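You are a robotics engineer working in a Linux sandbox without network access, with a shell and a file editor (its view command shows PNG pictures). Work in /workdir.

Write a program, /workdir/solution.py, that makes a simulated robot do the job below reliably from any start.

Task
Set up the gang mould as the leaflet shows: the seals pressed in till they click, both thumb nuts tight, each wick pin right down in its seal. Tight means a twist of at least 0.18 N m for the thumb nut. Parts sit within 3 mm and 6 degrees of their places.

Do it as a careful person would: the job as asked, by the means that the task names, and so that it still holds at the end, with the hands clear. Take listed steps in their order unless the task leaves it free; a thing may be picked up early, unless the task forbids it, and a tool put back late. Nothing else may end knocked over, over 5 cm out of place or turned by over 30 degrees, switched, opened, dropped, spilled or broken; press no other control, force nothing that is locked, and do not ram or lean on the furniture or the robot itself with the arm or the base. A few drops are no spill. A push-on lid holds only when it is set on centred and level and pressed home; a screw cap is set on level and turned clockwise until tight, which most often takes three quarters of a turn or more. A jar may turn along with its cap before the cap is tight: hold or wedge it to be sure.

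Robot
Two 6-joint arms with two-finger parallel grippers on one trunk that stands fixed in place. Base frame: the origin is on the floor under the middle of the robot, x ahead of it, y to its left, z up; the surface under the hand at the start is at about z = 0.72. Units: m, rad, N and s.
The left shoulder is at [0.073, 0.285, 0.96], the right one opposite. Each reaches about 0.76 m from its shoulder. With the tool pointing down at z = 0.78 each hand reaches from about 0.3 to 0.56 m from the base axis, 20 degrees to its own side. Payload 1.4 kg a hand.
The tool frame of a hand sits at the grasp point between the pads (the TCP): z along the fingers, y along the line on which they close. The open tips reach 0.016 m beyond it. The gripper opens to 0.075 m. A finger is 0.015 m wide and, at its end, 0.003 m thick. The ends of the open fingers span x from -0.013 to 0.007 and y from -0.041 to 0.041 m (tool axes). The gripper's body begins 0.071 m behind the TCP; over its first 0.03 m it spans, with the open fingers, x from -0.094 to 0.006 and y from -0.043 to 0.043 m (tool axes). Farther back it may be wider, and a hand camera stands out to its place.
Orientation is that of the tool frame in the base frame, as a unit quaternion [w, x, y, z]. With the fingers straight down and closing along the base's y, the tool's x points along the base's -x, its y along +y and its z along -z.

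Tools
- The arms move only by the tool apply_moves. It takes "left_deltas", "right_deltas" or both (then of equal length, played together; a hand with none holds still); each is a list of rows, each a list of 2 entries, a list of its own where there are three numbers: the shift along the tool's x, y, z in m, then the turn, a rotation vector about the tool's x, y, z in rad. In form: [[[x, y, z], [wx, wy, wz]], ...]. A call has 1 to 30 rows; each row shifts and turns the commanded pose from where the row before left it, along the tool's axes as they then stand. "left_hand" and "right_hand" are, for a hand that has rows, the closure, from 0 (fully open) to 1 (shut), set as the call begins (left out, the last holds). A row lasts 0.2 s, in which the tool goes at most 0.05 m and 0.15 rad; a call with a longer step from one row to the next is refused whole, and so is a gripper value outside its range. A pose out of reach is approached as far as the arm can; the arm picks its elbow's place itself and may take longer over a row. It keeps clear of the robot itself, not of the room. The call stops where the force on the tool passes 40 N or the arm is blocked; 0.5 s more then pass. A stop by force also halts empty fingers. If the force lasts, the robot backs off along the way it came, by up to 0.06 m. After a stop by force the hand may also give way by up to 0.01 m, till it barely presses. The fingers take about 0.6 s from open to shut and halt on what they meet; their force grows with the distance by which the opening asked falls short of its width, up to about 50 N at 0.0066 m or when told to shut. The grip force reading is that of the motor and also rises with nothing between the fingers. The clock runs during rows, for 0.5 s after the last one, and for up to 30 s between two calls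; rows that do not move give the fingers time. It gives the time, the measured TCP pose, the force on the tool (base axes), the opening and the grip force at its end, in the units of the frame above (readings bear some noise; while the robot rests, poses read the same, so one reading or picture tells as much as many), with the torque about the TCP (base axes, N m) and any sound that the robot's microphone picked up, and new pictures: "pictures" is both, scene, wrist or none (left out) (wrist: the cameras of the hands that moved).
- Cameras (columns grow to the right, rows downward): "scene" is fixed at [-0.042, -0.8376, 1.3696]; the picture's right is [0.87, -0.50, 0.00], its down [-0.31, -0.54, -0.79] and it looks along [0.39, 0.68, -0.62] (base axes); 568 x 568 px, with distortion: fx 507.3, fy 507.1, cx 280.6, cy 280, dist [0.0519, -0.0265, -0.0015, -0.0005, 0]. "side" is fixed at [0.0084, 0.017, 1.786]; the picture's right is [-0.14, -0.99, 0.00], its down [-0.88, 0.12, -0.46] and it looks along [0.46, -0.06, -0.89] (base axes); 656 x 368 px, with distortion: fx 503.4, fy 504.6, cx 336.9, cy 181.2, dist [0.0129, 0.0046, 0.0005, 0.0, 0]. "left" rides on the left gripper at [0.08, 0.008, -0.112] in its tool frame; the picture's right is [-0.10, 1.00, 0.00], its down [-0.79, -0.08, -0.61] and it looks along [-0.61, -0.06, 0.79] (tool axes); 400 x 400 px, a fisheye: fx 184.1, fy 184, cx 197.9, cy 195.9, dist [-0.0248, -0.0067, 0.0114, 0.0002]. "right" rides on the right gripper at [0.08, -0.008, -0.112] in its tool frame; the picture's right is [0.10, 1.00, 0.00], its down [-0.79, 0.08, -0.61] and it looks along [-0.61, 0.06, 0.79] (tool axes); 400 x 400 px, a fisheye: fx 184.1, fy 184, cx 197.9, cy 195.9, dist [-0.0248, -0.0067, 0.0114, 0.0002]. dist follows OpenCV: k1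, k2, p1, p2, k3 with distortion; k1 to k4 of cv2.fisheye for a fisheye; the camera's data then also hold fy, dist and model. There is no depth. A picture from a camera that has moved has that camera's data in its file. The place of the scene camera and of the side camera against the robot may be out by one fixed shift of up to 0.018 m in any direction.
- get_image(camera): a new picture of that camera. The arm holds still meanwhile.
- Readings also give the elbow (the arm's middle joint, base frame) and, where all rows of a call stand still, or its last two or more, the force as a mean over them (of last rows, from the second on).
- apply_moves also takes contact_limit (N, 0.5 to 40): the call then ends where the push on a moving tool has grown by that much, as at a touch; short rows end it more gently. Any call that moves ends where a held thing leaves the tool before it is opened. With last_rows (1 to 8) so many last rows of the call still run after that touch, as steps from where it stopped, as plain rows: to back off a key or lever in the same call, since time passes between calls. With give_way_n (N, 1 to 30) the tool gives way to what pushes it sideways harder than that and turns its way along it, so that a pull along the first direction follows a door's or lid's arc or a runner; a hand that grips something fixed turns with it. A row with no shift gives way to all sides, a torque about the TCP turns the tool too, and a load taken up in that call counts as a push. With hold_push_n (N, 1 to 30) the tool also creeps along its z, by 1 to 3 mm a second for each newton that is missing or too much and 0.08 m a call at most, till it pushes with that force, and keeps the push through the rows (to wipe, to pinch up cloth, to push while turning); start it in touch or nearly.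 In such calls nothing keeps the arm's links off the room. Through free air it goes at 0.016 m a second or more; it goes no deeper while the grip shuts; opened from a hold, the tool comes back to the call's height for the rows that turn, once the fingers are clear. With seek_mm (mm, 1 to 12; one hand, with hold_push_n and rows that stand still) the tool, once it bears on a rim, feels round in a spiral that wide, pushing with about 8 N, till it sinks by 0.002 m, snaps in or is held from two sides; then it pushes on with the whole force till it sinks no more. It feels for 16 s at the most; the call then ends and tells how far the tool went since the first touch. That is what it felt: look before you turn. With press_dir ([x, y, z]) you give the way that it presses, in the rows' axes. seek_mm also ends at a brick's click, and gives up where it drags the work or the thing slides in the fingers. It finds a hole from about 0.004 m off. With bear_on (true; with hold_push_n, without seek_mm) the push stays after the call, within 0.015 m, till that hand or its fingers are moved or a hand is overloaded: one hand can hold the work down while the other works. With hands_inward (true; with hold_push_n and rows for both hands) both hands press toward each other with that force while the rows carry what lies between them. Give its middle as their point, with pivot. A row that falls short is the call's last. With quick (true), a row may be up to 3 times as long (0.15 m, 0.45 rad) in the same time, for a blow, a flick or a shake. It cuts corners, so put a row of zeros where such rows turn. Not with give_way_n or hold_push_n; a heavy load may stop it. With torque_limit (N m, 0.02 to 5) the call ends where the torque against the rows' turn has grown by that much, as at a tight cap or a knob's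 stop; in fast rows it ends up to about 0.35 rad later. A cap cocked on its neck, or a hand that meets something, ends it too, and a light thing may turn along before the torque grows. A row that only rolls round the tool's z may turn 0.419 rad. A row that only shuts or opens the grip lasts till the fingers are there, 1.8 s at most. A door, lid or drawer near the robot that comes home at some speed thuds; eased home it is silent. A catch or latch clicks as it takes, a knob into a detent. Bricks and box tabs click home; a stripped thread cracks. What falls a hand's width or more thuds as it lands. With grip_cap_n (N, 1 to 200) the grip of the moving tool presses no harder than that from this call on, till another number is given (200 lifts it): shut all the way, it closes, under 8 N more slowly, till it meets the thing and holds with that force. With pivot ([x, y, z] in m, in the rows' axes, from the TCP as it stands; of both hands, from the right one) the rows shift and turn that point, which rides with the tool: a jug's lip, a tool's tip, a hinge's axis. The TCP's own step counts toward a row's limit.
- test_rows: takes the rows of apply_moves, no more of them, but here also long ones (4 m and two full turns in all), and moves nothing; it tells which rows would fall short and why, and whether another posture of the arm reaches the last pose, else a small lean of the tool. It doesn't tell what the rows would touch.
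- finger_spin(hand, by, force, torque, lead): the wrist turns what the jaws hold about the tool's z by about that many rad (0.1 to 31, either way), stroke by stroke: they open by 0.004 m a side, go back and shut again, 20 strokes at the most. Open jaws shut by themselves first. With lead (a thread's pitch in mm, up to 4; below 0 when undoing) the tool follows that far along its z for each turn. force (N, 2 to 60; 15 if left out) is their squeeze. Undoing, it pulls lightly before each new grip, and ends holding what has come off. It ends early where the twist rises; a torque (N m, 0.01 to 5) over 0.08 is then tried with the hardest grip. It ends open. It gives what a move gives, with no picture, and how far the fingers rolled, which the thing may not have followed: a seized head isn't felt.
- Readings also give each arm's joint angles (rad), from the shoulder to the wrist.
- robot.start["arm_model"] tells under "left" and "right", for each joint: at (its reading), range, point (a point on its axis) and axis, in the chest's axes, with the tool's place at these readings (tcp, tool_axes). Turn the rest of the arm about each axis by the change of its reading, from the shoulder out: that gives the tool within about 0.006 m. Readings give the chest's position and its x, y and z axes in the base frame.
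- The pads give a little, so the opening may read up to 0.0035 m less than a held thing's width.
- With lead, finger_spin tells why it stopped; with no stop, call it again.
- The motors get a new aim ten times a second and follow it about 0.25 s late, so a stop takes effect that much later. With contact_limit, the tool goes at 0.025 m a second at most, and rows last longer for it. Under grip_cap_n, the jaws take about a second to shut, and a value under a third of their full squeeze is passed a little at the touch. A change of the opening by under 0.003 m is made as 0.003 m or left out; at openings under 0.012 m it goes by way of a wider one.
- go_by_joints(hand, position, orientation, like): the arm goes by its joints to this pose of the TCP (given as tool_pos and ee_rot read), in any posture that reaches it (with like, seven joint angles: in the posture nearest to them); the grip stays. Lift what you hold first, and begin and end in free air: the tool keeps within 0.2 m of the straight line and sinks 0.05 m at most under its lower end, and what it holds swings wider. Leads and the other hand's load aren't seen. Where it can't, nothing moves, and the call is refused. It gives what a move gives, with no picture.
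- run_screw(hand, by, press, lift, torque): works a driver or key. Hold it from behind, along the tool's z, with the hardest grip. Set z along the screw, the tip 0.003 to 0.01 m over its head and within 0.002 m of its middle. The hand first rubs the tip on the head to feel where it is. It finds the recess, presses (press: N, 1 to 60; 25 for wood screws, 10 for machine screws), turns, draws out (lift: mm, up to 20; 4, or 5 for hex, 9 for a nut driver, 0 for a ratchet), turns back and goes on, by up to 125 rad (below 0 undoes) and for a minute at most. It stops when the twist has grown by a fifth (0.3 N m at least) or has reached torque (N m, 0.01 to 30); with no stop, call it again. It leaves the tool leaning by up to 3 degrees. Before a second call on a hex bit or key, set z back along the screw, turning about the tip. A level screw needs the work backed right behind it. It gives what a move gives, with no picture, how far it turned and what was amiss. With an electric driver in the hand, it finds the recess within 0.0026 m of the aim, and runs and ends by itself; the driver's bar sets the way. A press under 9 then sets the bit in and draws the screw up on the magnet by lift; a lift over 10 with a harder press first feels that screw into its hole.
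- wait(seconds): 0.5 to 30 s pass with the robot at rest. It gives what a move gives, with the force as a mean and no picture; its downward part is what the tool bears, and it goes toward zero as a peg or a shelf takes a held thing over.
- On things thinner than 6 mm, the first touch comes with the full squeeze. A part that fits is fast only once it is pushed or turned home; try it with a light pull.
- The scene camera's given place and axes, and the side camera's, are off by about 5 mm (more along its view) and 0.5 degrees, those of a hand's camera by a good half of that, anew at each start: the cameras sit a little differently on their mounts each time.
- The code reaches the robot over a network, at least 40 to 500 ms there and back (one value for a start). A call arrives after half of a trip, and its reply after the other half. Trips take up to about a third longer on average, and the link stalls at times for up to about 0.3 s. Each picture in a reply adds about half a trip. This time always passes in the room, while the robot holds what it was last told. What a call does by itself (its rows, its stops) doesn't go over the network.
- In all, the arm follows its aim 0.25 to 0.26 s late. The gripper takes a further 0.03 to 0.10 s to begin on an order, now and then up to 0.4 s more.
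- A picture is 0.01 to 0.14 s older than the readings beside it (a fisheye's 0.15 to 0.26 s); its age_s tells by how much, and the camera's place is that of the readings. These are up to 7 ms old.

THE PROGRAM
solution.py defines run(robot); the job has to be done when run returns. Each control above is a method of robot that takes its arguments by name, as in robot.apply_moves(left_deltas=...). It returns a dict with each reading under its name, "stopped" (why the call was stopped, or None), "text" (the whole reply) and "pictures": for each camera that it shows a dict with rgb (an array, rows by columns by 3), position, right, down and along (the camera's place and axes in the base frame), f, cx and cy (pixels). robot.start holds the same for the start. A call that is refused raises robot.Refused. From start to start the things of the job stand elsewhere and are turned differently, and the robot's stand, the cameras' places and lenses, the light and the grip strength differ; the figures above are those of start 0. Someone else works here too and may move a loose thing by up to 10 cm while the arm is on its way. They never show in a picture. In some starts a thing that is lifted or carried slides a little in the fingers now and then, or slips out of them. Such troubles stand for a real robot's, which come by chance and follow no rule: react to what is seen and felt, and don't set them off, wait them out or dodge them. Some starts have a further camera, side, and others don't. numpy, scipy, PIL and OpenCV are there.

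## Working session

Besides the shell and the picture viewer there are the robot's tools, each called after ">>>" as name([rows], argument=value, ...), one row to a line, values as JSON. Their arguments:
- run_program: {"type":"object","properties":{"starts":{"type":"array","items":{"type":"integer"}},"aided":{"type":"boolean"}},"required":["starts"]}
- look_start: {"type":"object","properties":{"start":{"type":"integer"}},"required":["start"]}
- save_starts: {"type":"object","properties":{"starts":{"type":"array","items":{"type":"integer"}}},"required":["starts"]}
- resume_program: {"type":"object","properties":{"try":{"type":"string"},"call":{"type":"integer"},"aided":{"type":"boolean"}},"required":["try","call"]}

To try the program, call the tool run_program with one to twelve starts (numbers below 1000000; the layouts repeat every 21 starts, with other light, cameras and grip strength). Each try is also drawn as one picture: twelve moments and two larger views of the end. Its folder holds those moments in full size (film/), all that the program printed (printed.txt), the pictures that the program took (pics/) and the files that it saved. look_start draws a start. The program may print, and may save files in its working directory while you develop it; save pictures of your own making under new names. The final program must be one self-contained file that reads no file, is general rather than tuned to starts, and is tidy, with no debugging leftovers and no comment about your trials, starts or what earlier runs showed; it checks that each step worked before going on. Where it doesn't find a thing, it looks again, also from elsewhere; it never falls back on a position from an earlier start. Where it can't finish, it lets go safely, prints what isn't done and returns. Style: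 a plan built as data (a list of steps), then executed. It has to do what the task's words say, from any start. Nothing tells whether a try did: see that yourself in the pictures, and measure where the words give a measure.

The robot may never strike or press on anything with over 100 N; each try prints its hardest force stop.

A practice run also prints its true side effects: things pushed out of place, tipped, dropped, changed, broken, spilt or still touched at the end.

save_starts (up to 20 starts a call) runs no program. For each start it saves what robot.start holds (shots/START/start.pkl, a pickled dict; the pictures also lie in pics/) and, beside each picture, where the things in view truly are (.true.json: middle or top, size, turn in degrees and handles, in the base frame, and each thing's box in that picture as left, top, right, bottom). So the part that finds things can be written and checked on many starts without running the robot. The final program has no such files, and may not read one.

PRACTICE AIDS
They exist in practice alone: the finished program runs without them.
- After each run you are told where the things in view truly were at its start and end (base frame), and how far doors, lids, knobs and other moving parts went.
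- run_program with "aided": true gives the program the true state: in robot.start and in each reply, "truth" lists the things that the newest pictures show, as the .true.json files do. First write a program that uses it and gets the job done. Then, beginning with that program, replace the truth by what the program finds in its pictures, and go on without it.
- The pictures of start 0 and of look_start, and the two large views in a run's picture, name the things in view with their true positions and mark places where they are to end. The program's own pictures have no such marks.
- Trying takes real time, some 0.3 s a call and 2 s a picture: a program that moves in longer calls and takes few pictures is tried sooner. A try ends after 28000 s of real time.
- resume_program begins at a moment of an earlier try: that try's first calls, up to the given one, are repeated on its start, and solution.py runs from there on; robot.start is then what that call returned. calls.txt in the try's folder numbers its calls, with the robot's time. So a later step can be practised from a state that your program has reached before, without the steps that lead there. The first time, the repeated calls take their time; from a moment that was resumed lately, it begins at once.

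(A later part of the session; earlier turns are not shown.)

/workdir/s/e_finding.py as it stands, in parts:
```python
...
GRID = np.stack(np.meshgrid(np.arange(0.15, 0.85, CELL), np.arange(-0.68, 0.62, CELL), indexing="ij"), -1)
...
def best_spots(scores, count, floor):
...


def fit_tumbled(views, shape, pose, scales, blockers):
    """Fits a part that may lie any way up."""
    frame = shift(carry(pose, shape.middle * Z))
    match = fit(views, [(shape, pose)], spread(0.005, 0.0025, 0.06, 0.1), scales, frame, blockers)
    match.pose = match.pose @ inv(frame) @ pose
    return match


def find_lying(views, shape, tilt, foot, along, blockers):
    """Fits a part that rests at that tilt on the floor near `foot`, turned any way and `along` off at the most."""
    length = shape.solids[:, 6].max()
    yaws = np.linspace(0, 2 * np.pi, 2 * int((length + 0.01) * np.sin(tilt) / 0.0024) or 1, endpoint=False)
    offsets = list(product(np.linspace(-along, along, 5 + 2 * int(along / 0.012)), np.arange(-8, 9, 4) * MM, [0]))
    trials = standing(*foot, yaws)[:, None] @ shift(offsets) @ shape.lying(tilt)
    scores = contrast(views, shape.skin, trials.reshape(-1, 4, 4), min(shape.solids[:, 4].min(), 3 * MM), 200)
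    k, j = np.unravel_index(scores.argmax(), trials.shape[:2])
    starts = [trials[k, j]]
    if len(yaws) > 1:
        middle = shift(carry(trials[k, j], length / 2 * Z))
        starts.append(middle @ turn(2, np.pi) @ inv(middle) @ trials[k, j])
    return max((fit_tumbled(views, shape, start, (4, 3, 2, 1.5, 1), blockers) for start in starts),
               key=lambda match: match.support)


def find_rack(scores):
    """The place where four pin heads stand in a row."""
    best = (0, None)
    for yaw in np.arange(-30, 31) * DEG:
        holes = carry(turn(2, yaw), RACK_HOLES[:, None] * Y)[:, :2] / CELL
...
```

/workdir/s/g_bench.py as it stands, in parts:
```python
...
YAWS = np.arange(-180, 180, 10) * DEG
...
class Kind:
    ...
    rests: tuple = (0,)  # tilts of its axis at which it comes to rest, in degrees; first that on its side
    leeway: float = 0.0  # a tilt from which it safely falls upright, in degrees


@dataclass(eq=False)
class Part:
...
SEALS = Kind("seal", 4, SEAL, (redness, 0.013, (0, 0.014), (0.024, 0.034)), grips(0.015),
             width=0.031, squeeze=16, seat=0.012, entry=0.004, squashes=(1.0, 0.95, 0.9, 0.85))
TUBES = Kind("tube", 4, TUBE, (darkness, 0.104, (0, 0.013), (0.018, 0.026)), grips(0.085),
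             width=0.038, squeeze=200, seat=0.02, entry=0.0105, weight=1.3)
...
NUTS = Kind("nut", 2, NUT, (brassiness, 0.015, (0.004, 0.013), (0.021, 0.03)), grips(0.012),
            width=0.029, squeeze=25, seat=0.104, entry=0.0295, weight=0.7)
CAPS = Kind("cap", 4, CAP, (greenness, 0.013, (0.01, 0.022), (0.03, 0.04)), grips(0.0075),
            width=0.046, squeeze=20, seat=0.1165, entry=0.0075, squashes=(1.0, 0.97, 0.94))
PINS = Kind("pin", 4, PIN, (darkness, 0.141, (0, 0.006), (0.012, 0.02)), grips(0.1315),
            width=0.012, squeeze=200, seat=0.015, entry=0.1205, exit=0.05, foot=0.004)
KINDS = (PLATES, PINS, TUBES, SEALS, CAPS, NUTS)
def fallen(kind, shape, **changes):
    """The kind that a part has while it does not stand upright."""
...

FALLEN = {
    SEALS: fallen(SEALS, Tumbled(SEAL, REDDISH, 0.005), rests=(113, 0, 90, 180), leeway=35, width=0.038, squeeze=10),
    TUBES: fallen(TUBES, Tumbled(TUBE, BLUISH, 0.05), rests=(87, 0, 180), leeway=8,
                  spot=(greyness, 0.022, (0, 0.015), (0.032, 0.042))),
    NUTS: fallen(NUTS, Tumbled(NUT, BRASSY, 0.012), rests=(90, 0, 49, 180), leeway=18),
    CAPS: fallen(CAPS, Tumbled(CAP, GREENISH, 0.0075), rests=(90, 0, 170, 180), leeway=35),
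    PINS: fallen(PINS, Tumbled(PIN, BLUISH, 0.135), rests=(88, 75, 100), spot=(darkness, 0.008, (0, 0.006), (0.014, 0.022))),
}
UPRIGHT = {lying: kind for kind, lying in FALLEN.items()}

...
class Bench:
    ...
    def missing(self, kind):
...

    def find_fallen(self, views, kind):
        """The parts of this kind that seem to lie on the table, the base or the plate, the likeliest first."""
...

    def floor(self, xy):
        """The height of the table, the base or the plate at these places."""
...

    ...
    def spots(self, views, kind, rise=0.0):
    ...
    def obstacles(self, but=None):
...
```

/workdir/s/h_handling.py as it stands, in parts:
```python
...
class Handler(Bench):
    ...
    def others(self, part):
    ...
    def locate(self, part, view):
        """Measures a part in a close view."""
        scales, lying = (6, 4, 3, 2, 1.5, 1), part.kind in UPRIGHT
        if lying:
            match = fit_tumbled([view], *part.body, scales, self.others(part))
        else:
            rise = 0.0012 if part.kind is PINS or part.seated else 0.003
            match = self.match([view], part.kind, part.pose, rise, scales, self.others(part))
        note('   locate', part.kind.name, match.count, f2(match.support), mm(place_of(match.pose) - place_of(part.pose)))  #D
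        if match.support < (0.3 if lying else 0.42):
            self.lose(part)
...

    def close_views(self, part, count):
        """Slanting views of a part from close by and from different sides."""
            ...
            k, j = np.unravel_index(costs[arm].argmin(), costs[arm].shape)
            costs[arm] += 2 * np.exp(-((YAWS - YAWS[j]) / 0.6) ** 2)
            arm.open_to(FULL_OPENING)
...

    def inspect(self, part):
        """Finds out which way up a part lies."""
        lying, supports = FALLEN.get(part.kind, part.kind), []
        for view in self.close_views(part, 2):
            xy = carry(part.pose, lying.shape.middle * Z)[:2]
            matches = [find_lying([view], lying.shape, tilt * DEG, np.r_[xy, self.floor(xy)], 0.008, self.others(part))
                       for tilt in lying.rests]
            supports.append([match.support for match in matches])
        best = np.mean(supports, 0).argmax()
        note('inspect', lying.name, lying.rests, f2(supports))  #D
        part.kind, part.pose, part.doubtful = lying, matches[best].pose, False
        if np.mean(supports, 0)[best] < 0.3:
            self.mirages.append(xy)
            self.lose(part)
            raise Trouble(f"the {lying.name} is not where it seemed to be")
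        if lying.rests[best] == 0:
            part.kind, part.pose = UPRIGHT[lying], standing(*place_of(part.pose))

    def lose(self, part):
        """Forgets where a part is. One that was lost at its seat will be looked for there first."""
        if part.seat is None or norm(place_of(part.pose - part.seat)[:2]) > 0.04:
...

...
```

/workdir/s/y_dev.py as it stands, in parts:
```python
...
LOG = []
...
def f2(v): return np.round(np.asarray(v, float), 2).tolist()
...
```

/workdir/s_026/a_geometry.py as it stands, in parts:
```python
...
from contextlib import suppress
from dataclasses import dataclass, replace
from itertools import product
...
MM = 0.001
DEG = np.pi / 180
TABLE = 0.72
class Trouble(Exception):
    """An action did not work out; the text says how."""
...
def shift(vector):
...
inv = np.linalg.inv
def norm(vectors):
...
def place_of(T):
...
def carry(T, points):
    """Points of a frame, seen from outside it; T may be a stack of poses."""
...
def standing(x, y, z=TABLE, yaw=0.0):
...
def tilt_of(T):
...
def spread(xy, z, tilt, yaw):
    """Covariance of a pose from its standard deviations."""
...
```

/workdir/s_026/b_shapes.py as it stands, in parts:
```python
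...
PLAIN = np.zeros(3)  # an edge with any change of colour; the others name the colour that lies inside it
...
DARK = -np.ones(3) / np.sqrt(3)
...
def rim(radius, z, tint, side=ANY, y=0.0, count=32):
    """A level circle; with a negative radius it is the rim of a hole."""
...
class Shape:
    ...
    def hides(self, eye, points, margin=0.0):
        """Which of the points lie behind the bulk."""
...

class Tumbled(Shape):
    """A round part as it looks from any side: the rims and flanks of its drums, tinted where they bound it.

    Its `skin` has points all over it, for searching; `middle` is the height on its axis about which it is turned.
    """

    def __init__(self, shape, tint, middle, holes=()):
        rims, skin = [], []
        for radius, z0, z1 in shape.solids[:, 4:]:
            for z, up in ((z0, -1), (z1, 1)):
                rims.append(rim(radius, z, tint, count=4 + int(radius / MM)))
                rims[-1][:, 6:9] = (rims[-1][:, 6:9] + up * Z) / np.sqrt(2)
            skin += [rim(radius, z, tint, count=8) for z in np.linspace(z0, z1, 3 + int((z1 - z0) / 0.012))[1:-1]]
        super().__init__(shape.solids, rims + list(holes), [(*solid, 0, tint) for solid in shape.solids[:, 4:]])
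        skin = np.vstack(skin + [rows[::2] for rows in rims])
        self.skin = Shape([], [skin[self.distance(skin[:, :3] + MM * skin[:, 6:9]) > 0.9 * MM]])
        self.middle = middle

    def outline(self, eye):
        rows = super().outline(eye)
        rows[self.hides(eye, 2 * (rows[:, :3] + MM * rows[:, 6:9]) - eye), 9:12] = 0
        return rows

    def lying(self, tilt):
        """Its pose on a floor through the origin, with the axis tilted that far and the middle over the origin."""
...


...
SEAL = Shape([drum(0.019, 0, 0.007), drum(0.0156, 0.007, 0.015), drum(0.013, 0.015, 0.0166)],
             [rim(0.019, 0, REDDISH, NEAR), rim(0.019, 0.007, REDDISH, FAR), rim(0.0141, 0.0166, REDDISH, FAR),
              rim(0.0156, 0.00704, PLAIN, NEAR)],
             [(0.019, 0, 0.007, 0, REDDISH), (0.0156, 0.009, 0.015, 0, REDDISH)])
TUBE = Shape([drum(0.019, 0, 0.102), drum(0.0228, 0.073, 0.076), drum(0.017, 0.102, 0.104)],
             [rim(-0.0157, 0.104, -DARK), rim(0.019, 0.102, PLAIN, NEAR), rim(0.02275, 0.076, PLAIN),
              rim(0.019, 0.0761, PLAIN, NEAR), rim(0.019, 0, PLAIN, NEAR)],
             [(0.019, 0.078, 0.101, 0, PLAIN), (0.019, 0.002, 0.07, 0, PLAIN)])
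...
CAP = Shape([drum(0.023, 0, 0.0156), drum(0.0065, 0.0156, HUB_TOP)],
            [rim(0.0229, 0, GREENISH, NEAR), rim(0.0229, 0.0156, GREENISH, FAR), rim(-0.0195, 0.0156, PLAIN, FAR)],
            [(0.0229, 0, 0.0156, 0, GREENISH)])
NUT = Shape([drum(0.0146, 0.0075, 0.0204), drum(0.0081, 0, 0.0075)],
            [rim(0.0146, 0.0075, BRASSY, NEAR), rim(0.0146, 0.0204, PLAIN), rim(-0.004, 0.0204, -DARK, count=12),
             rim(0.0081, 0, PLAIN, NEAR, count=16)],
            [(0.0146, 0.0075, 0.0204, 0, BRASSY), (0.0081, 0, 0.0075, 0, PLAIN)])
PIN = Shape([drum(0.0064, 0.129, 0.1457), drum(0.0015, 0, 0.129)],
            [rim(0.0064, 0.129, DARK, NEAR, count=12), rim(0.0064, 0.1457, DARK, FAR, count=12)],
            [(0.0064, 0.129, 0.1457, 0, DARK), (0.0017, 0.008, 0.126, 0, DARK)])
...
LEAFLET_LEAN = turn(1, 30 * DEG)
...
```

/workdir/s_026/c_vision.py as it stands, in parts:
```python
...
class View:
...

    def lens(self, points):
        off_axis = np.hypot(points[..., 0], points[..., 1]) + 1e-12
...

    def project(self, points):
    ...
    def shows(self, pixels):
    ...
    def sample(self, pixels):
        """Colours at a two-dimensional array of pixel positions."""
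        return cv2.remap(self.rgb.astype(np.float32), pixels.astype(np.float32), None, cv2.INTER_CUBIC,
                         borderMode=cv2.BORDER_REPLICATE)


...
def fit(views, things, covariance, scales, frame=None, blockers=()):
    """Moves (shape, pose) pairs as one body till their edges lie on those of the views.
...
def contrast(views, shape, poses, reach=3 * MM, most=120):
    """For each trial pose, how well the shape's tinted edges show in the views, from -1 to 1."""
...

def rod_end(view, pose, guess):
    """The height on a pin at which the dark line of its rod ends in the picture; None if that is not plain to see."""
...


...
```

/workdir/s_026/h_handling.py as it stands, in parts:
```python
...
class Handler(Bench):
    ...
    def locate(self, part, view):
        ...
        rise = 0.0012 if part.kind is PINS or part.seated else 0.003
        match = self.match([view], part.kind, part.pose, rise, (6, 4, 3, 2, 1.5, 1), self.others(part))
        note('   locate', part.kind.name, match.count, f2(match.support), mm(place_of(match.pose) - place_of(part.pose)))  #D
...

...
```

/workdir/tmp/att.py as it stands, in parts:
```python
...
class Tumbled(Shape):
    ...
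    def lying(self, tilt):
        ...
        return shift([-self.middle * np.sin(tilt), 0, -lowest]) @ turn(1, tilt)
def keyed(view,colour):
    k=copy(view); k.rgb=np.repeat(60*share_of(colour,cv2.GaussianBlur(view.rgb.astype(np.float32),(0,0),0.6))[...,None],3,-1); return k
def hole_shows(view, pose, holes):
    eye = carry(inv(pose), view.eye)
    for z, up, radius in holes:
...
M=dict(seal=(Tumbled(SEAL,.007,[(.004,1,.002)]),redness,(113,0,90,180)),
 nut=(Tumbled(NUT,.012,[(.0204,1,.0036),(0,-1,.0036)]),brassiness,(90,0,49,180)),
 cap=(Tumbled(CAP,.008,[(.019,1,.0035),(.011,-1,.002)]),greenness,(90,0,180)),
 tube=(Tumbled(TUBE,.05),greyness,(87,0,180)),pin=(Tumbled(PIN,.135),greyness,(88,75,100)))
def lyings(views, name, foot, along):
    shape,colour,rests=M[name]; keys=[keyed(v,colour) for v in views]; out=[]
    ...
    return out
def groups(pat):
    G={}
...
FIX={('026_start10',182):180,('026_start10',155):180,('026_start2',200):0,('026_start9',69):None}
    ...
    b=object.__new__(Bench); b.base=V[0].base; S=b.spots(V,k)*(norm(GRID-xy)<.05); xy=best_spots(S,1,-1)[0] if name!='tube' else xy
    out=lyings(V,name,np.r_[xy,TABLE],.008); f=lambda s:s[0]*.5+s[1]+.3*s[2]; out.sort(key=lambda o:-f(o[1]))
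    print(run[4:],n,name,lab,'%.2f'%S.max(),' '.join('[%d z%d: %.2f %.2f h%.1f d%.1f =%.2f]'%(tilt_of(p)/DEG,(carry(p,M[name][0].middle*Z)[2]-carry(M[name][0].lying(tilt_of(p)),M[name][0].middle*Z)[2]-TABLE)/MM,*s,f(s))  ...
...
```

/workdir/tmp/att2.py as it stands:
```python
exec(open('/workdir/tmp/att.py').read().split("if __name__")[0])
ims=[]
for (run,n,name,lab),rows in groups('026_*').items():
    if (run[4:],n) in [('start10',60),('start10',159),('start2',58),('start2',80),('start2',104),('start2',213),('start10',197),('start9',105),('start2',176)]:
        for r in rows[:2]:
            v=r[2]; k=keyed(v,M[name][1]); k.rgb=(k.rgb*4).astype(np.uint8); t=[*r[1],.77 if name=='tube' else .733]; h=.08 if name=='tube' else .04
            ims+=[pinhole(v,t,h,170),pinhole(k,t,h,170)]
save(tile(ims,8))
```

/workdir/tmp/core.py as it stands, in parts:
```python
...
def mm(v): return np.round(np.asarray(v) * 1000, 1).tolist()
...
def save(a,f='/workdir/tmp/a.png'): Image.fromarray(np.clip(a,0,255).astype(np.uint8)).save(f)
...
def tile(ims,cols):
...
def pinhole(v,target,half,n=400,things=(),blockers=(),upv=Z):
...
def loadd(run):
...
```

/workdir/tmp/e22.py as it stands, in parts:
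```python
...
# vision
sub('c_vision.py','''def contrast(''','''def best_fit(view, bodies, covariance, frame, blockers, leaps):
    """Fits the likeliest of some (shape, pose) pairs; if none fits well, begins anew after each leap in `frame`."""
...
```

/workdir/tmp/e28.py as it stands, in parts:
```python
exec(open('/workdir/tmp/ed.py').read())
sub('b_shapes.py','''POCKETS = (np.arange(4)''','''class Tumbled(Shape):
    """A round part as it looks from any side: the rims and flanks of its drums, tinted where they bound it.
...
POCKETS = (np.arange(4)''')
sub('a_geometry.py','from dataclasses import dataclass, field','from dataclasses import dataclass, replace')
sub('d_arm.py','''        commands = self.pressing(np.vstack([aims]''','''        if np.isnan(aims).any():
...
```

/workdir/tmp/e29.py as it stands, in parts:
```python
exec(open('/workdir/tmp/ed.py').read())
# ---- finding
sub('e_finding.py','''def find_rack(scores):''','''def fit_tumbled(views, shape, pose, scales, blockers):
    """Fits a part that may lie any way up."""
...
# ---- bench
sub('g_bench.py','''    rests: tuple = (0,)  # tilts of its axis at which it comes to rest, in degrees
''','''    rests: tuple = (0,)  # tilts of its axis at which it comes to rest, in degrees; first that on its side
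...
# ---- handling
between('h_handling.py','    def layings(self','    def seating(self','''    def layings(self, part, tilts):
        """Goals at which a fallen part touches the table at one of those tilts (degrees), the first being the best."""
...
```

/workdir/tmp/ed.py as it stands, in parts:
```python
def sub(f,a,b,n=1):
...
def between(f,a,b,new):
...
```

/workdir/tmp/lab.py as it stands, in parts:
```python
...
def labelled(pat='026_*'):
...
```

View /workdir/tmp/a.png

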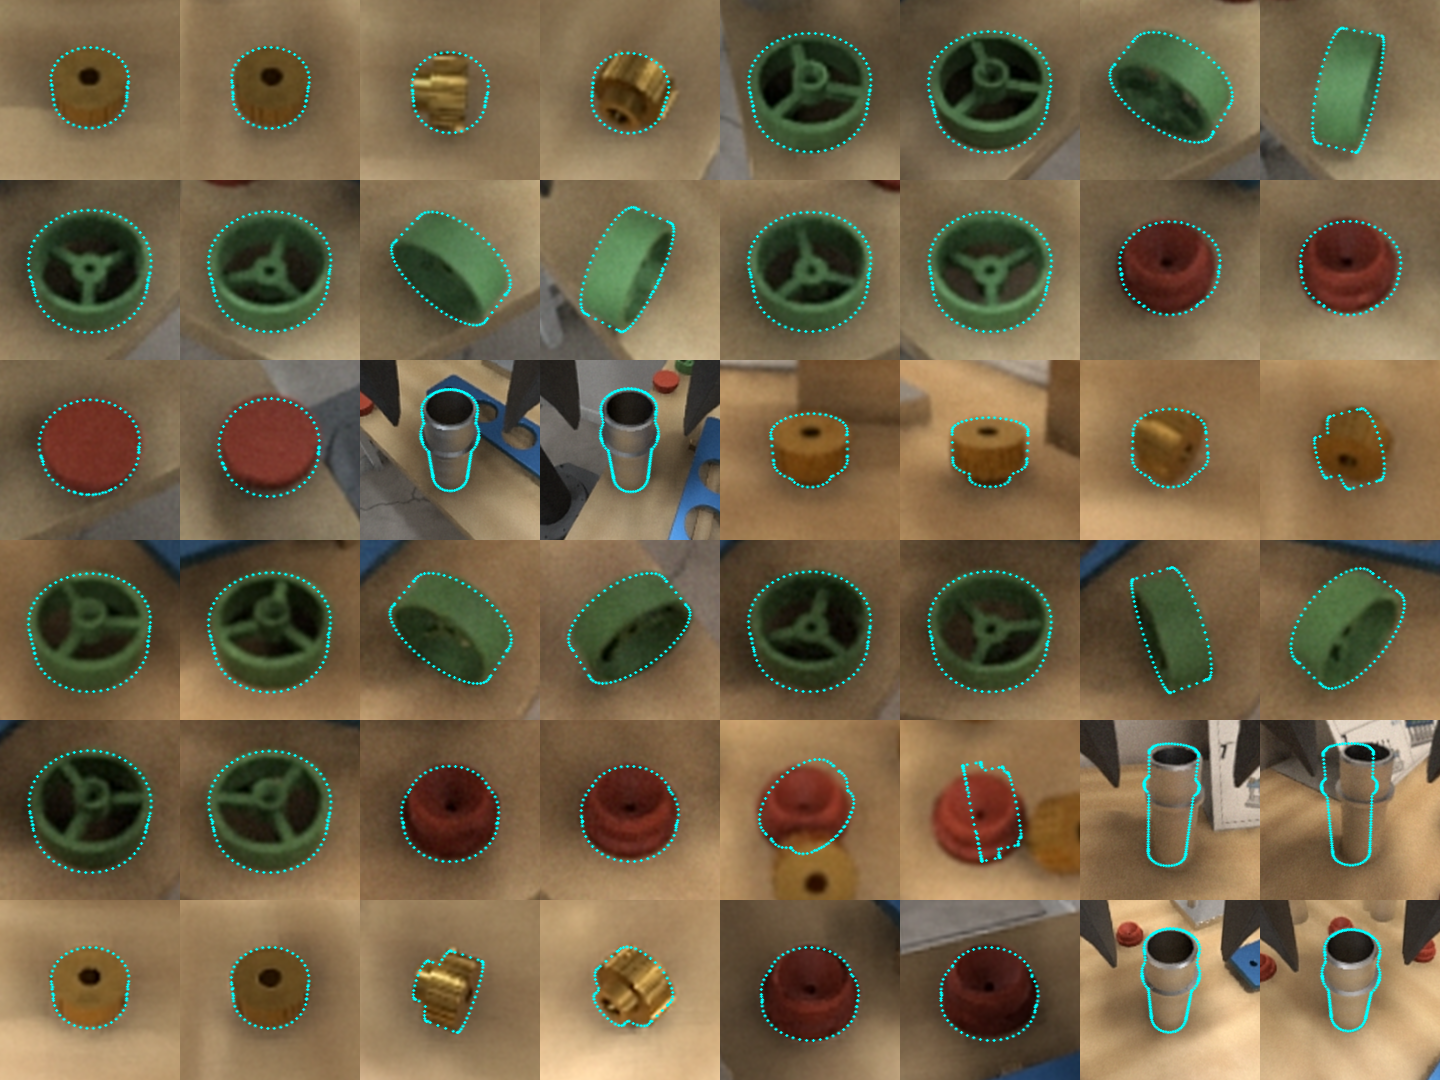

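```bash
cd /workdir; python - <<'EOF'
s=open('tmp/att.py').read()
s=s.replace('''.split("if __name__")[0])''','''.split("if __n"+"ame__")[0])''')
a=s.index("def lyings"); b=s.index("def groups")
s=s[:a]+'''def fit_tumbled(views, shape, pose, scales, blockers):
    frame = shift(carry(pose, shape.middle * Z))
    match = fit(views, [(shape, pose)], spread(0.005, ZS, 0.02, 0.1), scales, frame, blockers)
    match.pose = match.pose @ inv(frame) @ pose
    return match
ZS=0.0003
def lyings(views, name, foot, along):
    shape,colour,rests=M[name]; keys=[keyed(v,colour) for v in views]; out=[]
    length = shape.solids[:, 6].max()
    offsets = shift(list(product(np.linspace(-along, along, 1 + 2 * int(along / 0.003)), np.arange(-9, 10, 3) * MM, [0])))
    for tilt in np.array(rests)*DEG:
        yaws = np.linspace(0, 2 * np.pi, 2 * int((length + 0.015) * np.sin(tilt) / 0.003) or 1, endpoint=False)
        trials = standing(*foot, yaws)[:, None] @ offsets @ shape.lying(tilt)
        scores = np.array([contrast(keys, shape, poses, min(shape.solids[:, 4].min(), 3 * MM)) for poses in trials])
        best = scores.max(1).argmax()
        for k in {best, (best + len(yaws) // 2) % len(yaws)}:
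            pose=fit_tumbled(keys, shape, trials[k, scores[k].argmax()], (5, 4, 3, 2, 1.5), ()).pose; sc=[]
            for v,k in zip(views,keys):
                m=fit([k],[(shape,pose)],spread(.0007,.0007,1e-3,1e-3),(3,2,1.5,1))
                sc.append([m.support,contrast([k],shape,pose[None],1.5*MM)[0],hole_shows(v,m.pose,shape.holes),norm(place_of(m.pose-pose))/MM])
            out.append((pose,np.mean(sc,0)))
    return out
'''+s[b:]
s=s.replace("TABLE],.008)","TABLE],.009)")
open('tmp/att.py','w').write(s)
EOF
time python tmp/att.py '026_*' nut,seal,cap; sed -i 's/split("if __name__")/split("if __name__==")/' tmp/att2.py; python tmp/att2.py
```

```text
start10 38 nut 0 0.63 [0 z0: 0.69 0.83 h0.9 d0.6 =1.44] [48 z0: 0.75 0.83 h0.4 d0.7 =1.33] [90 z0: 0.63 0.77 h-0.2 d0.5 =1.02]
start10 60 nut 90 0.64 [90 z0: 0.77 0.82 h0.3 d0.4 =1.29] [89 z0: 0.53 0.66 h-0.1 d0.3 =0.89] [49 z0: 0.40 0.61 h0.0 d0.2 =0.82]
start10 71 cap 0 0.79 [0 z0: 0.80 0.81 h0.9 d0.8 =1.48] [179 z0: 0.75 0.85 h-0.1 d1.2 =1.21] [89 z0: 0.17 0.23 h-0.2 d0.1 =0.26]
start10 95 cap 90 0.64 [91 z0: 0.81 0.86 h0.0 d0.7 =1.26] [88 z0: 0.76 0.83 h-0.2 d0.7 =1.14] [179 z0: 0.13 0.28 h-0.3 d0.2 =0.26]
start10 115 cap 180 0.79 [179 z0: 0.87 0.85 h0.9 d0.8 =1.55] [0 z0: 0.86 0.60 h-0.4 d2.2 =0.91] [89 z0: 0.21 0.26 h-0.1 d0.4 =0.33]
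start10 138 cap 90 0.64 [89 z0: 0.77 0.87 h0.0 d0.7 =1.25] [90 z0: 0.76 0.87 h0.0 d0.8 =1.25] [179 z0: 0.17 0.25 h0.1 d0.2 =0.35]
start10 155 cap 180 0.74 [179 z0: 0.94 0.87 h0.9 d0.6 =1.61] [0 z0: 0.89 0.85 h-0.3 d1.3 =1.20] [89 z0: 0.19 0.23 h0.0 d0.3 =0.33]
start10 159 seal 0 0.86 [0 z0: 0.36 0.55 h0.2 d0.3 =0.79] [90 z0: 0.27 0.33 h0.3 d0.4 =0.56] [179 z0: 0.27 0.38 h0.0 d0.3 =0.52]
start10 182 seal 180 0.90 [179 z0: 0.45 0.68 h0.0 d0.4 =0.90] [113 z0: 0.34 0.44 h0.0 d0.7 =0.61] [90 z0: 0.24 0.44 h0.0 d0.6 =0.56]
start2 38 nut 0 0.49 [0 z0: 0.72 0.80 h0.6 d0.6 =1.34] [89 z0: 0.56 0.71 h-0.4 d0.6 =0.87] [48 z0: 0.52 0.73 h-0.4 d0.3 =0.86]
start2 58 nut 90 0.65 [90 z0: 0.55 0.76 h0.3 d0.6 =1.13] [89 z0: 0.33 0.64 h-0.1 d0.3 =0.76] [48 z0: 0.35 0.56 h0.0 d0.5 =0.73]
start2 80 cap 0 0.75 [1 z0: 0.50 0.64 h0.9 d0.7 =1.16] [178 z0: 0.37 0.55 h-0.1 d0.6 =0.70] [90 z0: 0.21 0.33 h-0.2 d0.4 =0.37]
start2 104 cap 90 0.66 [92 z0: 0.56 0.68 h0.0 d0.6 =0.96] [87 z0: 0.54 0.65 h-0.2 d0.7 =0.86] [179 z0: 0.16 0.26 h0.9 d0.3 =0.61]
start2 127 cap 180 0.68 [179 z0: 0.51 0.67 h0.8 d0.6 =1.17] [1 z0: 0.56 0.60 h-0.5 d1.4 =0.73] [89 z0: 0.16 0.25 h0.1 d0.5 =0.34]
start2 149 cap 90 0.60 [90 z0: 0.56 0.65 h0.0 d0.4 =0.93] [89 z0: 0.55 0.64 h0.0 d0.4 =0.91] [179 z0: 0.14 0.25 h0.5 d0.2 =0.46]
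start2 172 cap 0 0.69 [0 z0: 0.53 0.66 h0.9 d0.5 =1.19] [90 z0: 0.22 0.38 h0.4 d0.3 =0.63] [179 z0: 0.44 0.51 h-0.6 d0.9 =0.55]
start2 176 seal 0 0.92 [0 z0: 0.51 0.78 h-0.5 d0.5 =0.87] [179 z0: 0.26 0.42 h0.0 d0.6 =0.55] [89 z0: 0.23 0.28 h0.3 d0.7 =0.48]
start2 200 seal 0 0.93 [0 z0: 0.43 0.58 h-0.3 d0.4 =0.69] [179 z0: 0.31 0.41 h0.0 d0.4 =0.56] [113 z0: 0.21 0.34 h0.0 d0.4 =0.44]
start9 38 nut 0 0.63 [0 z0: 0.79 0.83 h0.9 d0.6 =1.49] [48 z0: 0.69 0.83 h0.5 d0.7 =1.32] [90 z0: 0.59 0.76 h-0.2 d0.3 =1.01]
start9 58 nut 90 0.66 [90 z0: 0.68 0.82 h0.3 d0.5 =1.25] [48 z0: 0.58 0.69 h0.2 d0.4 =1.03] [49 z0: 0.44 0.59 h0.1 d0.5 =0.83]
start9 82 seal 0 0.88 [0 z0: 0.59 0.84 h0.4 d0.8 =1.24] [179 z0: 0.30 0.45 h0.0 d0.9 =0.60] [89 z0: 0.22 0.28 h0.1 d0.2 =0.43]
real	0m20.358s
user	0m18.549s
sys	0m0.845s
```

View /workdir/tmp/a.png

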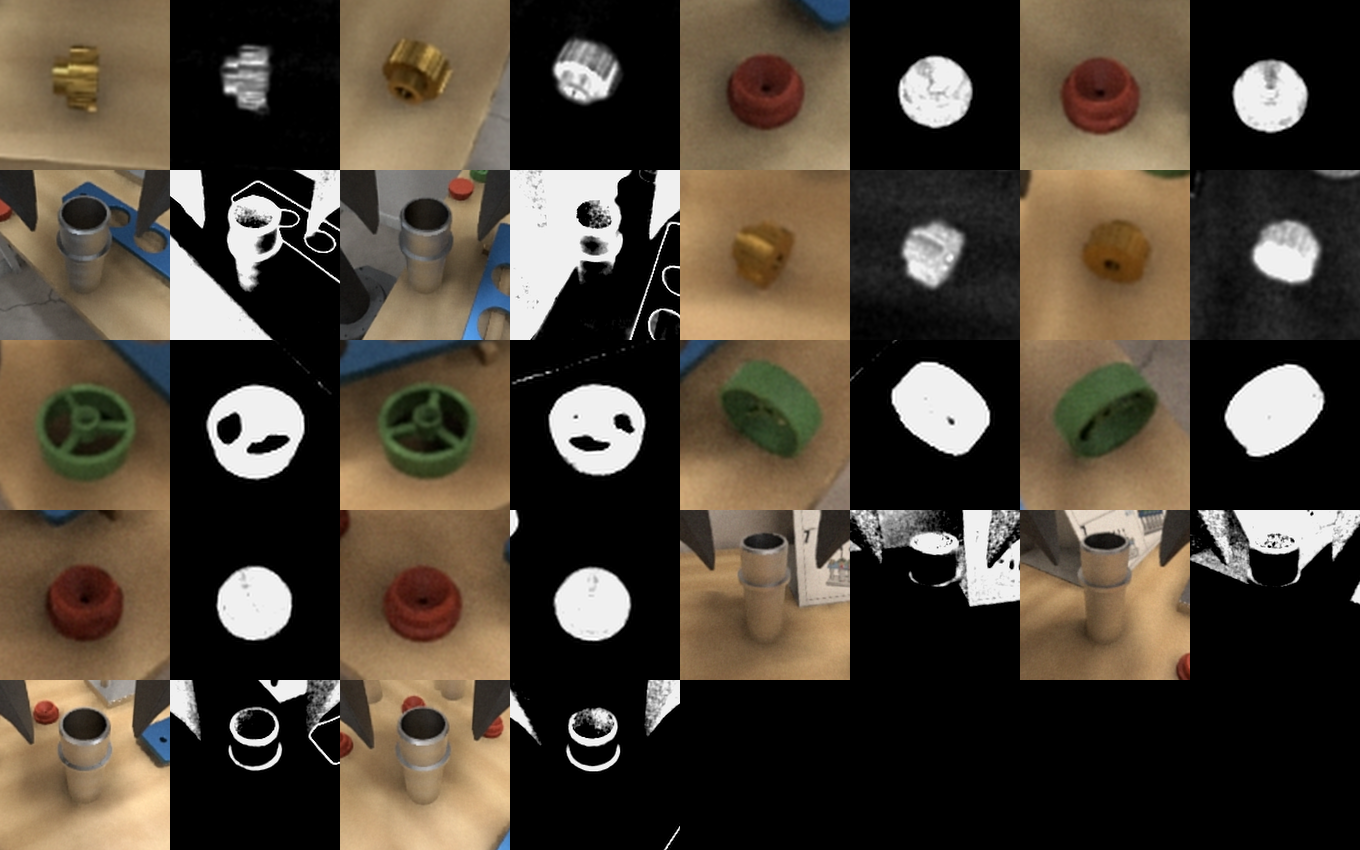

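```bash
cd /workdir; python - <<'EOF'
s=open('tmp/att.py').read()
a=s.index("def keyed"); b=s.index("def hole_shows")
s=s[:a]+'''def keyed(view,colour):
    k=copy(view); logs=np.log(cv2.GaussianBlur(view.rgb.astype(np.float32),(0,0),0.6)+8)
    k.rgb=np.repeat(40*np.clip(colour(*np.moveaxis(logs,-1,0)),-1.5,2)[...,None],3,-1); return k
'''+s[b:]
open('tmp/att.py','w').write(s)
EOF
cat > tmp/att3.py <<'EOF'
exec(open('/workdir/tmp/att.py').read().split("if __name__==")[0])
for (run,n,name,lab),rows in groups('026_*').items():
    lab=FIX.get((run,n),lab)
    if lab not in (0,180) or name=='tube': continue
    V=[r[2] for r in rows]; xy=rows[-1][1]; k=[k for k in FALLEN.values() if k.name==name][0]
    b=object.__new__(Bench); b.base=V[0].base; S=b.spots(V,k)*(norm(GRID-xy)<.05); xy=best_spots(S,1,-1)[0]
    shape,col,_=M[name]; M[name]=(shape,col,(lab,)); pose,sc=lyings(V,name,np.r_[xy,TABLE],.009)[0]
    poses=[fit([keyed(v,col)],[(shape,pose)],spread(.001,.001,1e-3,1e-3),(3,2,1.5,1)).pose for v in V]
    for z0,up,r in shape.holes:
        if (up>0)==(lab==0): print(run[4:],n,name,lab,f2(sc),[round(float(np.mean([hole_shows(v,p,[(z0+dz*MM,up,r)]) for v,p in zip(V,poses)])),1) for dz in range(-6,9,2)])
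EOF
python tmp/att3.py
```

```text
start10 38 nut 0 [0.69, 0.79, 0.9, 0.6] [0.9, 0.9, 0.9, 0.9, 0.9, 0.9, 0.9, 0.9]
start10 71 cap 0 [0.85, 0.87, 0.9, 0.67] [0.7, 0.9, 0.9, 0.9, 0.9, -0.1, -0.6, -0.6]
start10 115 cap 180 [0.86, 0.87, 0.9, 0.9] [0.9, 0.9, 0.9, 0.9, 0.9, -0.3, -0.6, -0.6]
start10 155 cap 180 [0.89, 0.87, 0.9, 0.52] [0.9, 0.9, 0.9, 0.9, 0.9, -0.6, -0.6, -0.6]
start10 159 seal 0 [0.56, 0.85, 0.07, 0.58] [-0.6, -0.6, -0.1, 0.1, 0.9, 0.9, 0.9, 0.4]
start2 38 nut 0 [0.63, 0.74, 0.6, 0.56] [0.1, 0.6, 0.6, 0.6, 0.6, 0.2, -0.3, -0.3]
start2 80 cap 0 [0.7, 0.85, 0.9, 0.82] [0.2, 0.9, 0.9, 0.9, 0.6, -0.5, -0.6, -0.6]
start2 127 cap 180 [0.68, 0.87, 0.9, 0.66] [0.9, 0.9, 0.9, 0.9, 0.1, -0.2, -0.6, -0.4]
start2 172 cap 0 [0.71, 0.85, 0.9, 0.65] [0.8, 0.9, 0.9, 0.9, 0.9, 0.4, -0.6, -0.6]
start2 176 seal 0 [0.55, 0.85, 0.15, 0.48] [-0.6, -0.6, -0.6, 0.2, 0.9, 0.9, 0.9, 0.6]
start2 200 seal 0 [0.46, 0.75, -0.17, 0.34] [-0.6, -0.6, -0.5, -0.2, 0.6, 0.7, 0.7, 0.7]
start9 38 nut 0 [0.78, 0.8, 0.9, 0.59] [0.9, 0.9, 0.9, 0.9, 0.9, 0.9, 0.9, 0.3]
start9 82 seal 0 [0.92, 0.86, 0.9, 1.29] [-0.5, -0.6, -0.4, 0.9, 0.9, 0.9, 0.9, -0.3]
```

```bash
cd /workdir; cat > tmp/e30.py <<'EOF'
exec(open('/workdir/tmp/ed.py').read())
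sub('a_geometry.py','from dataclasses','from copy import copy\nfrom dataclasses')
between('b_shapes.py','class Tumbled(Shape):','    def lying(self','''class Tumbled(Shape):
    """A round part that may lie any way up. Its edges are its silhouette, in pictures that are keyed to its colour.

    `middle` is the height on its axis about which it is turned, and `holes` has the height, the side (1 for
    the top, -1 for the foot) and the radius of each dark hole on the axis.
    """

    def __init__(self, shape, middle, holes=()):
        rims = []
        for (radius, *ends), end in product(shape.solids[:, 4:], (0, 1)):
            rims.append(rim(radius, ends[end], -DARK, count=8 + int(2 * radius / MM)))
            rims[-1][:, 8] = 2 * end - 1
        super().__init__(shape.solids, rims, [(*solid, 0, -DARK) for solid in shape.solids[:, 4:]])
        self.middle, self.holes, self.length = middle, holes, shape.solids[:, 6].max()

    def outline(self, eye):
        rows = super().outline(eye)
        rays = rows[:, :3] - eye
        across = np.cross(rays, rows[:, 3:6])
        rows[:, 6:9] = across * (np.sign((across * rows[:, 6:9]).sum(1)) / (norm(across) + 1e-12))[:, None]
        return rows[~self.hides(eye, eye + 2 * (rays + 0.4 * MM * rows[:, 6:9]))]

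''')
sub('c_vision.py','''    def lens(self, points):''','''    def keyed(self, colour):
        """The same view with a picture that is the brighter the more it has of a colour."""
        view, logs = copy(self), np.log(cv2.GaussianBlur(self.rgb.astype(np.float32), (0, 0), 0.6) + 8)
        view.rgb = np.dstack([40 * colour(*np.moveaxis(logs, -1, 0))] * 3)
        return view

    def lens(self, points):''')
sub('c_vision.py','self.rgb.astype(np.float32), pixels','np.asarray(self.rgb, np.float32), pixels')
sub('c_vision.py','''def rod_end(''','''def hole_shows(view, pose, holes):
    """Positive if the hole that should face the camera is seen, negative if it is not, and 0 if none should."""
    eye = carry(inv(pose), view.eye)
    for z, side, radius in holes:
        if side * (eye[2] - z) > 0.45 * norm(eye):
            rings = np.vstack([rim(ring, z, PLAIN, count=12)[:, :3] for ring in (0.4 * radius, 1.2 * radius + MM)])
            pixels = view.project(carry(pose, rings)) + np.array(list(product((-1, 0, 1), repeat=2)))[:, None]
            inner, outer = np.split(np.log(np.maximum(view.sample(pixels), 0).sum(-1) + 30), 2, axis=1)
            return np.clip((np.quantile(outer, 0.3, axis=1) - inner.mean(1)).max() / 0.2, 0, 1.5) - 0.6
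    return 0.0


def rod_end(''')
between('e_finding.py','def fit_tumbled','def find_rack(','''def fit_tumbled(keys, shape, pose, blockers):
    """Fits a part that may lie any way up to keyed views."""
    frame = shift(carry(pose, shape.middle * Z))
    match = fit(keys, [(shape, pose)], spread(0.005, 0.0003, 0.02, 0.1), (5, 4, 3, 2, 1.5), frame, blockers)
    match.pose = match.pose @ inv(frame) @ pose
    return match


def ways_of_lying(views, kind, foot, blockers):
    """The poses in which a fallen part may rest on the floor near `foot`, each with how well it agrees with the views."""
    shape, keys, ways = kind.shape, [view.keyed(kind.key) for view in views], []
    along = 0.009 + 0.03 * (kind.name == "tube")
    offsets = shift(list(product(np.arange(-along, along + MM, 3 * MM), np.arange(-9, 10, 3) * MM, [0])))
    for tilt in np.array(kind.rests) * DEG:
        yaws = np.linspace(0, 2 * np.pi, 2 * int((shape.length + 0.015) * np.sin(tilt) / 0.003) or 1, endpoint=False)
        trials = standing(*foot, yaws)[:, None] @ offsets @ shape.lying(tilt)
        scores = np.array([contrast(keys, shape, poses, min(shape.solids[:, 4].min(), 3 * MM), 60) for poses in trials])
        best = scores.max(1).argmax()
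        for k in {best, (best + len(yaws) // 2) % len(yaws)}:
            pose, agreement = fit_tumbled(keys, shape, trials[k, scores[k].argmax()], blockers).pose, []
            for view, key in zip(views, keys):
                match = fit([key], [(shape, pose)], spread(0.0007, 0.0007, 0.001, 0.001), (3, 2, 1.5, 1), None, blockers)
                agreement.append(0.5 * match.support + contrast([key], shape, pose[None], 1.5 * MM)[0]
                                 + 0.3 * hole_shows(view, match.pose, shape.holes))
            ways.append((np.mean(agreement), pose))
    return sorted(ways, key=lambda way: -way[0])


''')
sub('g_bench.py','''    leeway: float = 0.0  # a tilt from which it safely falls upright, in degrees
''','''    leeway: float = 0.0  # a tilt from which it safely falls upright, in degrees
    key: callable = None  # the colour by which its silhouette is seen
''')
between('g_bench.py','FALLEN = {','UPRIGHT = ','''FALLEN = {
    SEALS: fallen(SEALS, Tumbled(SEAL, 0.005, [(0.008, 1, 0.002)]), key=redness, rests=(113, 0, 90, 180), leeway=35, width=0.038),
    TUBES: fallen(TUBES, Tumbled(TUBE, 0.05), key=greyness, rests=(87, 0, 180), leeway=8,
                  spot=(greyness, 0.022, (0, 0.015), (0.032, 0.042))),
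    NUTS: fallen(NUTS, Tumbled(NUT, 0.012, [(0.0204, 1, 0.0036), (0, -1, 0.0036)]), key=brassiness, rests=(90, 0, 49, 180), leeway=18),
    CAPS: fallen(CAPS, Tumbled(CAP, 0.0075, [(0.017, 1, 0.0035), (0.009, -1, 0.002)]), key=greenness, rests=(90, 0, 180), leeway=35),
    PINS: fallen(PINS, Tumbled(PIN, 0.135), key=greyness, rests=(88, 75, 100), spot=(darkness, 0.008, (0, 0.006), (0.014, 0.022))),
}
''')
between('g_bench.py','    def find_fallen','    def floor(','''    def lying_spots(self, views, kind):
        """For each cell, how clearly the views show a fallen part on the table, the base or the plate there."""
        floors = self.floor(GRID) - TABLE
        rises = [rise for rise in (0, 0.018, 0.104) if rise < floors.max() + 0.005 and not (rise and kind.name == "tube")]
        scores = sum(self.spots(views, kind, rise) * (abs(floors - rise) < 0.005) for rise in rises)
        for place in self.mirages:
            scores[norm(GRID - place) < 0.025] *= 0.6
        return scores

    def find_fallen(self, views, kind):
        """The parts of this kind that seem to lie about, the likeliest first."""
        lying, found = FALLEN[kind], []
        scores = self.lying_spots(views, lying)
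        for part in self.parts:
            scores[norm(GRID - place_of(part.pose)[:2]) < 0.015 * (part.kind is kind)] = 0
        for xy in best_spots(scores, self.missing(kind) + 2, 0.2):
            foot = np.r_[xy, self.floor(xy)]
            near = sorted(views, key=lambda view: norm(view.eye - foot) + (not view.shows(view.project(foot))))[:4]
            agreement, pose = ways_of_lying(near, lying, foot, self.obstacles())[0]
            found.append((scores[norm(GRID - xy) < MM].max() + 0.5 * agreement, Part(lying, pose, doubtful=True)))
            note('  lying', kind.name, mm(foot), f2([found[-1][0], agreement, tilt_of(pose) / DEG]))  #D
        return [part for _, part in sorted(found, key=lambda pair: -pair[0])]

''')
sub('h_handling.py','''        scales, lying = (6, 4, 3, 2, 1.5, 1), part.kind in UPRIGHT
        if lying:
            match = fit_tumbled([view], *part.body, scales, self.others(part))
''','''        lying = part.kind in UPRIGHT
        if lying:
            match = fit_tumbled([view.keyed(part.kind.key)], *part.body, self.others(part))
''')
sub('h_handling.py','''part.pose, rise, scales, self.others(part))''','''part.pose, rise, (6, 4, 3, 2, 1.5, 1), self.others(part))''')
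sub('h_handling.py','(0.3 if lying else 0.42)','(0.25 if lying else 0.42)')
sub('h_handling.py','''costs[arm] += 2 * np.exp(-((YAWS - YAWS[j]) / 0.6) ** 2)''','''costs[arm] += 3 * np.exp(-((YAWS - YAWS[j]) / 0.7) ** 2)''')
between('h_handling.py','    def inspect(self','    def lose(self','''    def inspect(self, part):
        """Finds out which way up a part lies. Of two ways that look alike, that nearer to the expected one counts."""
        lying = FALLEN.get(part.kind, part.kind)
        expected, views = carry(part.pose, lying.shape.middle * Z)[:2], list(self.close_views(part, 3))
        scores = self.lying_spots(views, lying) * np.exp(-(norm(GRID - expected) / 0.07) ** 2)
        for other in self.parts:
            scores[norm(GRID - place_of(other.pose)[:2]) < 0.022 * (other is not part)] = 0
        xy = (best_spots(scores, 1, 0.15) + [expected])[0]
        ways = ways_of_lying(views, lying, np.r_[xy, self.floor(xy)], self.others(part))
        agreement, pose = max(ways, key=lambda way: way[0] + 0.04 * way[1][:3, 2] @ part.pose[:3, 2])
        note('inspect', len(LOG) - 1, lying.name, mm(expected), mm(xy), [f2([a, tilt_of(p) / DEG]) for a, p in ways[:4]], f2(agreement))  #D
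        part.kind, part.pose, part.doubtful = lying, pose, False
        if agreement < 0.5:
            self.mirages.append(expected)
            self.lose(part)
            raise Trouble(f"the {lying.name} is not where it seemed to be")
        if tilt_of(pose) < 0.3:
            part.kind, part.pose = UPRIGHT[lying], standing(*place_of(pose))

''')
EOF
python tmp/e30.py; ./build.sh; cat > tmp/att.py <<'EOF'
exec(open('/workdir/tmp/lab.py').read().split("if __n"+"ame__")[0])
KN={k.name:k for k in FALLEN.values()}
def groups(pat):
    G={}
    for run,n,name,lab,xy,v in labelled(pat):
        key=next((k for k in G if k[0]==run and k[2]==name and k[3]==lab and n-G[k][-1][0]<=3),(run,n,name,lab)); G.setdefault(key,[]).append((n,xy,v))
    return G
FIX={('026_start10',182):180,('026_start10',155):180,('026_start2',200):0,('026_start9',69):None}
if __name__=='__main__':
  ims=[]
  for (run,n,name,lab),rows in groups(sys.argv[1]).items():
    lab=FIX.get((run,n),lab)
    if lab is None or name not in sys.argv[2]: continue
    V=[r[2] for r in rows]; xy=rows[-1][1]; k=KN[name]
    b=object.__new__(Bench); b.base=V[0].base; S=b.spots(V,k)*np.exp(-(norm(GRID-xy)/.07)**2); xy=(best_spots(S,1,.15)+[xy])[0]
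    t=time.time(); out=ways_of_lying(V,k,np.r_[xy,TABLE],())
    print(run[4:],n,name,lab,'%.2f'%S.max(),' '.join('[%d %.2f]'%(round(tilt_of(p)/DEG),a) for a,p in out[:3]),'%.1fs'%(time.time()-t))
    for v in V[:2]: ims.append(pinhole(v,carry(out[0][1],k.shape.middle*Z),.035 if name not in('tube','pin') else .08,180,[(k.shape,out[0][1])]))
  save(tile(ims,8))
EOF
python tmp/att.py '026_*' nut,seal,cap,tube
cat > tmp/fall_test.py <<'EOF'
exec(open('/workdir/tmp/core.py').read())
def note(*a): print(*a)
KU={k.name:k for k in KINDS}; ims=[]
for a in sys.argv[1:]:
    run,names=a.split(':')[:2]; D=loadd(glob.glob('runs/'+run)[0]); ks=sorted(D)
    if len(a.split(':'))>2: ks=[k for k in ks if k<=int(a.split(':')[2])]
    V=[D[k] for k in ks[-16:]]; b=object.__new__(Bench); b.base=V[0].base; b.mirages=[]; b.parts=[Part(KU[n],p) for n,p in V[-1].parts]
    b.rest=b.base@shift([-.135,0,.012]); b.rack=b.base@shift([.085,-.3,0]); b.leaflet=b.base@shift([.105,0,0])@LEAFLET_LEAN
    for n in names.split(','):
        t=time.time(); print(run,n,b.missing(KU[n]))
        for p in b.find_fallen(V,KU[n])[:2]:
            c=carry(p.pose,[0,0,.06 if n in 'tube,pin' else .01]); v=min([v for v in V if v.shows(v.project(c))],key=lambda v:norm(v.eye-c))
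            ims.append(pinhole(v,c,.1 if n in 'tube,pin' else .045,200,[p.body]))
        print(round(time.time()-t),'s')
save(tile(ims,6))
EOF
python tmp/fall_test.py 025_start9:tube,pin 025_start3:tube,pin 025_start2:tube,pin 023_start107:tube:307
```

```text
2143 solution.py
start10 38 nut 0 0.63 [0 1.41] [49 1.31] [90 0.98] 0.5s
start10 60 nut 90 0.63 [90 1.24] [90 0.84] [49 0.77] 0.3s
start10 71 cap 0 0.79 [1 1.56] [179 1.21] [91 0.49] 0.2s
start10 95 cap 90 0.64 [88 1.25] [91 1.21] [180 0.54] 0.2s
start10 115 cap 180 0.79 [179 1.54] [1 1.10] [91 0.53] 0.5s
start10 138 cap 90 0.63 [91 1.18] [89 1.17] [180 0.71] 0.1s
start10 155 cap 180 0.74 [179 1.55] [0 1.13] [90 0.70] 0.1s
start10 159 seal 0 0.86 [1 1.40] [180 0.91] [90 0.56] 0.4s
start10 182 seal 180 0.90 [179 1.28] [113 0.79] [90 0.73] 0.4s
start10 197 tube 0 0.17 [1 0.88] [179 0.49] [87 0.40] 0.8s
start2 38 nut 0 0.48 [1 1.23] [49 0.86] [49 0.82] 0.3s
start2 58 nut 90 0.65 [91 1.05] [90 0.70] [49 0.68] 0.3s
start2 80 cap 0 0.75 [1 1.53] [179 1.18] [90 0.72] 0.2s
start2 104 cap 90 0.65 [88 1.32] [92 1.24] [180 0.89] 0.2s
start2 127 cap 180 0.68 [179 1.50] [2 1.06] [90 0.65] 0.3s
start2 149 cap 90 0.59 [89 1.26] [90 1.24] [180 0.75] 0.2s
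start2 172 cap 0 0.69 [1 1.54] [179 1.23] [90 0.85] 0.1s
start2 176 seal 0 0.92 [0 1.40] [179 0.76] [91 0.56] 0.6s
start2 200 seal 0 0.92 [0 1.19] [180 0.85] [90 0.68] 0.5s
start2 213 tube 0 0.11 [1 0.58] [86 0.27] [180 0.27] 0.8s
start9 38 nut 0 0.62 [0 1.46] [49 1.28] [90 0.98] 0.5s
start9 58 nut 90 0.66 [90 1.21] [49 0.98] [90 0.79] 0.3s
start9 82 seal 0 0.87 [1 1.58] [179 0.79] [113 0.57] 0.4s
start9 105 tube 0 0.05 [1 0.82] [179 0.44] [86 0.29] 1.3s
025_start9 tube 2
  lying tube [436.0, 240.0, 720.0] [1.1, 0.78, 86.19]
  lying tube [376.0, 220.0, 720.0] [1.03, 0.82, 85.35]
  lying tube [612.0, -226.0, 720.0] [0.8, 0.78, 87.33]
  lying tube [270.0, -82.0, 720.0] [0.64, 0.53, 178.85]
7 s
025_start9 pin 2
  lying pin [378.0, -290.0, 720.0] [1.16, 0.92, 101.4]
  lying pin [444.0, -196.0, 736.0] [1.13, 0.95, 88.16]
  lying pin [344.0, -610.0, 720.0] [0.66, 0.4, 99.71]
  lying pin [408.0, -494.0, 720.0] [0.58, 0.34, 88.37]
9 s
025_start3 tube 2
  lying tube [442.0, 382.0, 720.0] [1.15, 0.86, 84.84]
  lying tube [380.0, 384.0, 720.0] [1.07, 0.83, 85.25]
  lying tube [580.0, -158.0, 720.0] [0.82, 0.75, 87.36]
  lying tube [574.0, 226.0, 720.0] [0.69, 0.69, 86.63]
7 s
025_start3 pin 2
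  lying pin [370.0, -162.0, 720.0] [1.0, 0.74, 88.7]
  lying pin [276.0, -560.0, 720.0] [0.85, 0.74, 88.34]
  lying pin [318.0, -558.0, 720.0] [0.64, 0.32, 75.61]
  lying pin [316.0, -384.0, 720.0] [0.65, 0.57, 87.75]
11 s
025_start2 tube 2
  lying tube [492.0, 378.0, 720.0] [1.11, 0.95, 86.97]
  lying tube [498.0, 438.0, 720.0] [1.11, 0.96, 86.97]
  lying tube [726.0, 400.0, 720.0] [0.56, 0.43, 86.86]
  lying tube [656.0, -206.0, 720.0] [0.67, 0.71, 179.57]
7 s
025_start2 pin 2
  lying pin [592.0, -432.0, 720.0] [0.97, 0.62, 100.07]
  lying pin [572.0, -230.0, 720.0] [0.97, 0.78, 87.9]
  lying pin [350.0, -548.0, 720.0] [0.55, 0.29, 74.17]
  lying pin [514.0, -418.0, 720.0] [0.48, 0.28, 75.0]
10 s
023_start107 tube 0
  lying tube [692.0, 364.0, 720.0] [1.1, 1.01, 89.79]
  lying tube [742.0, 380.0, 720.0] [1.05, 1.01, 89.8]
4 s
```

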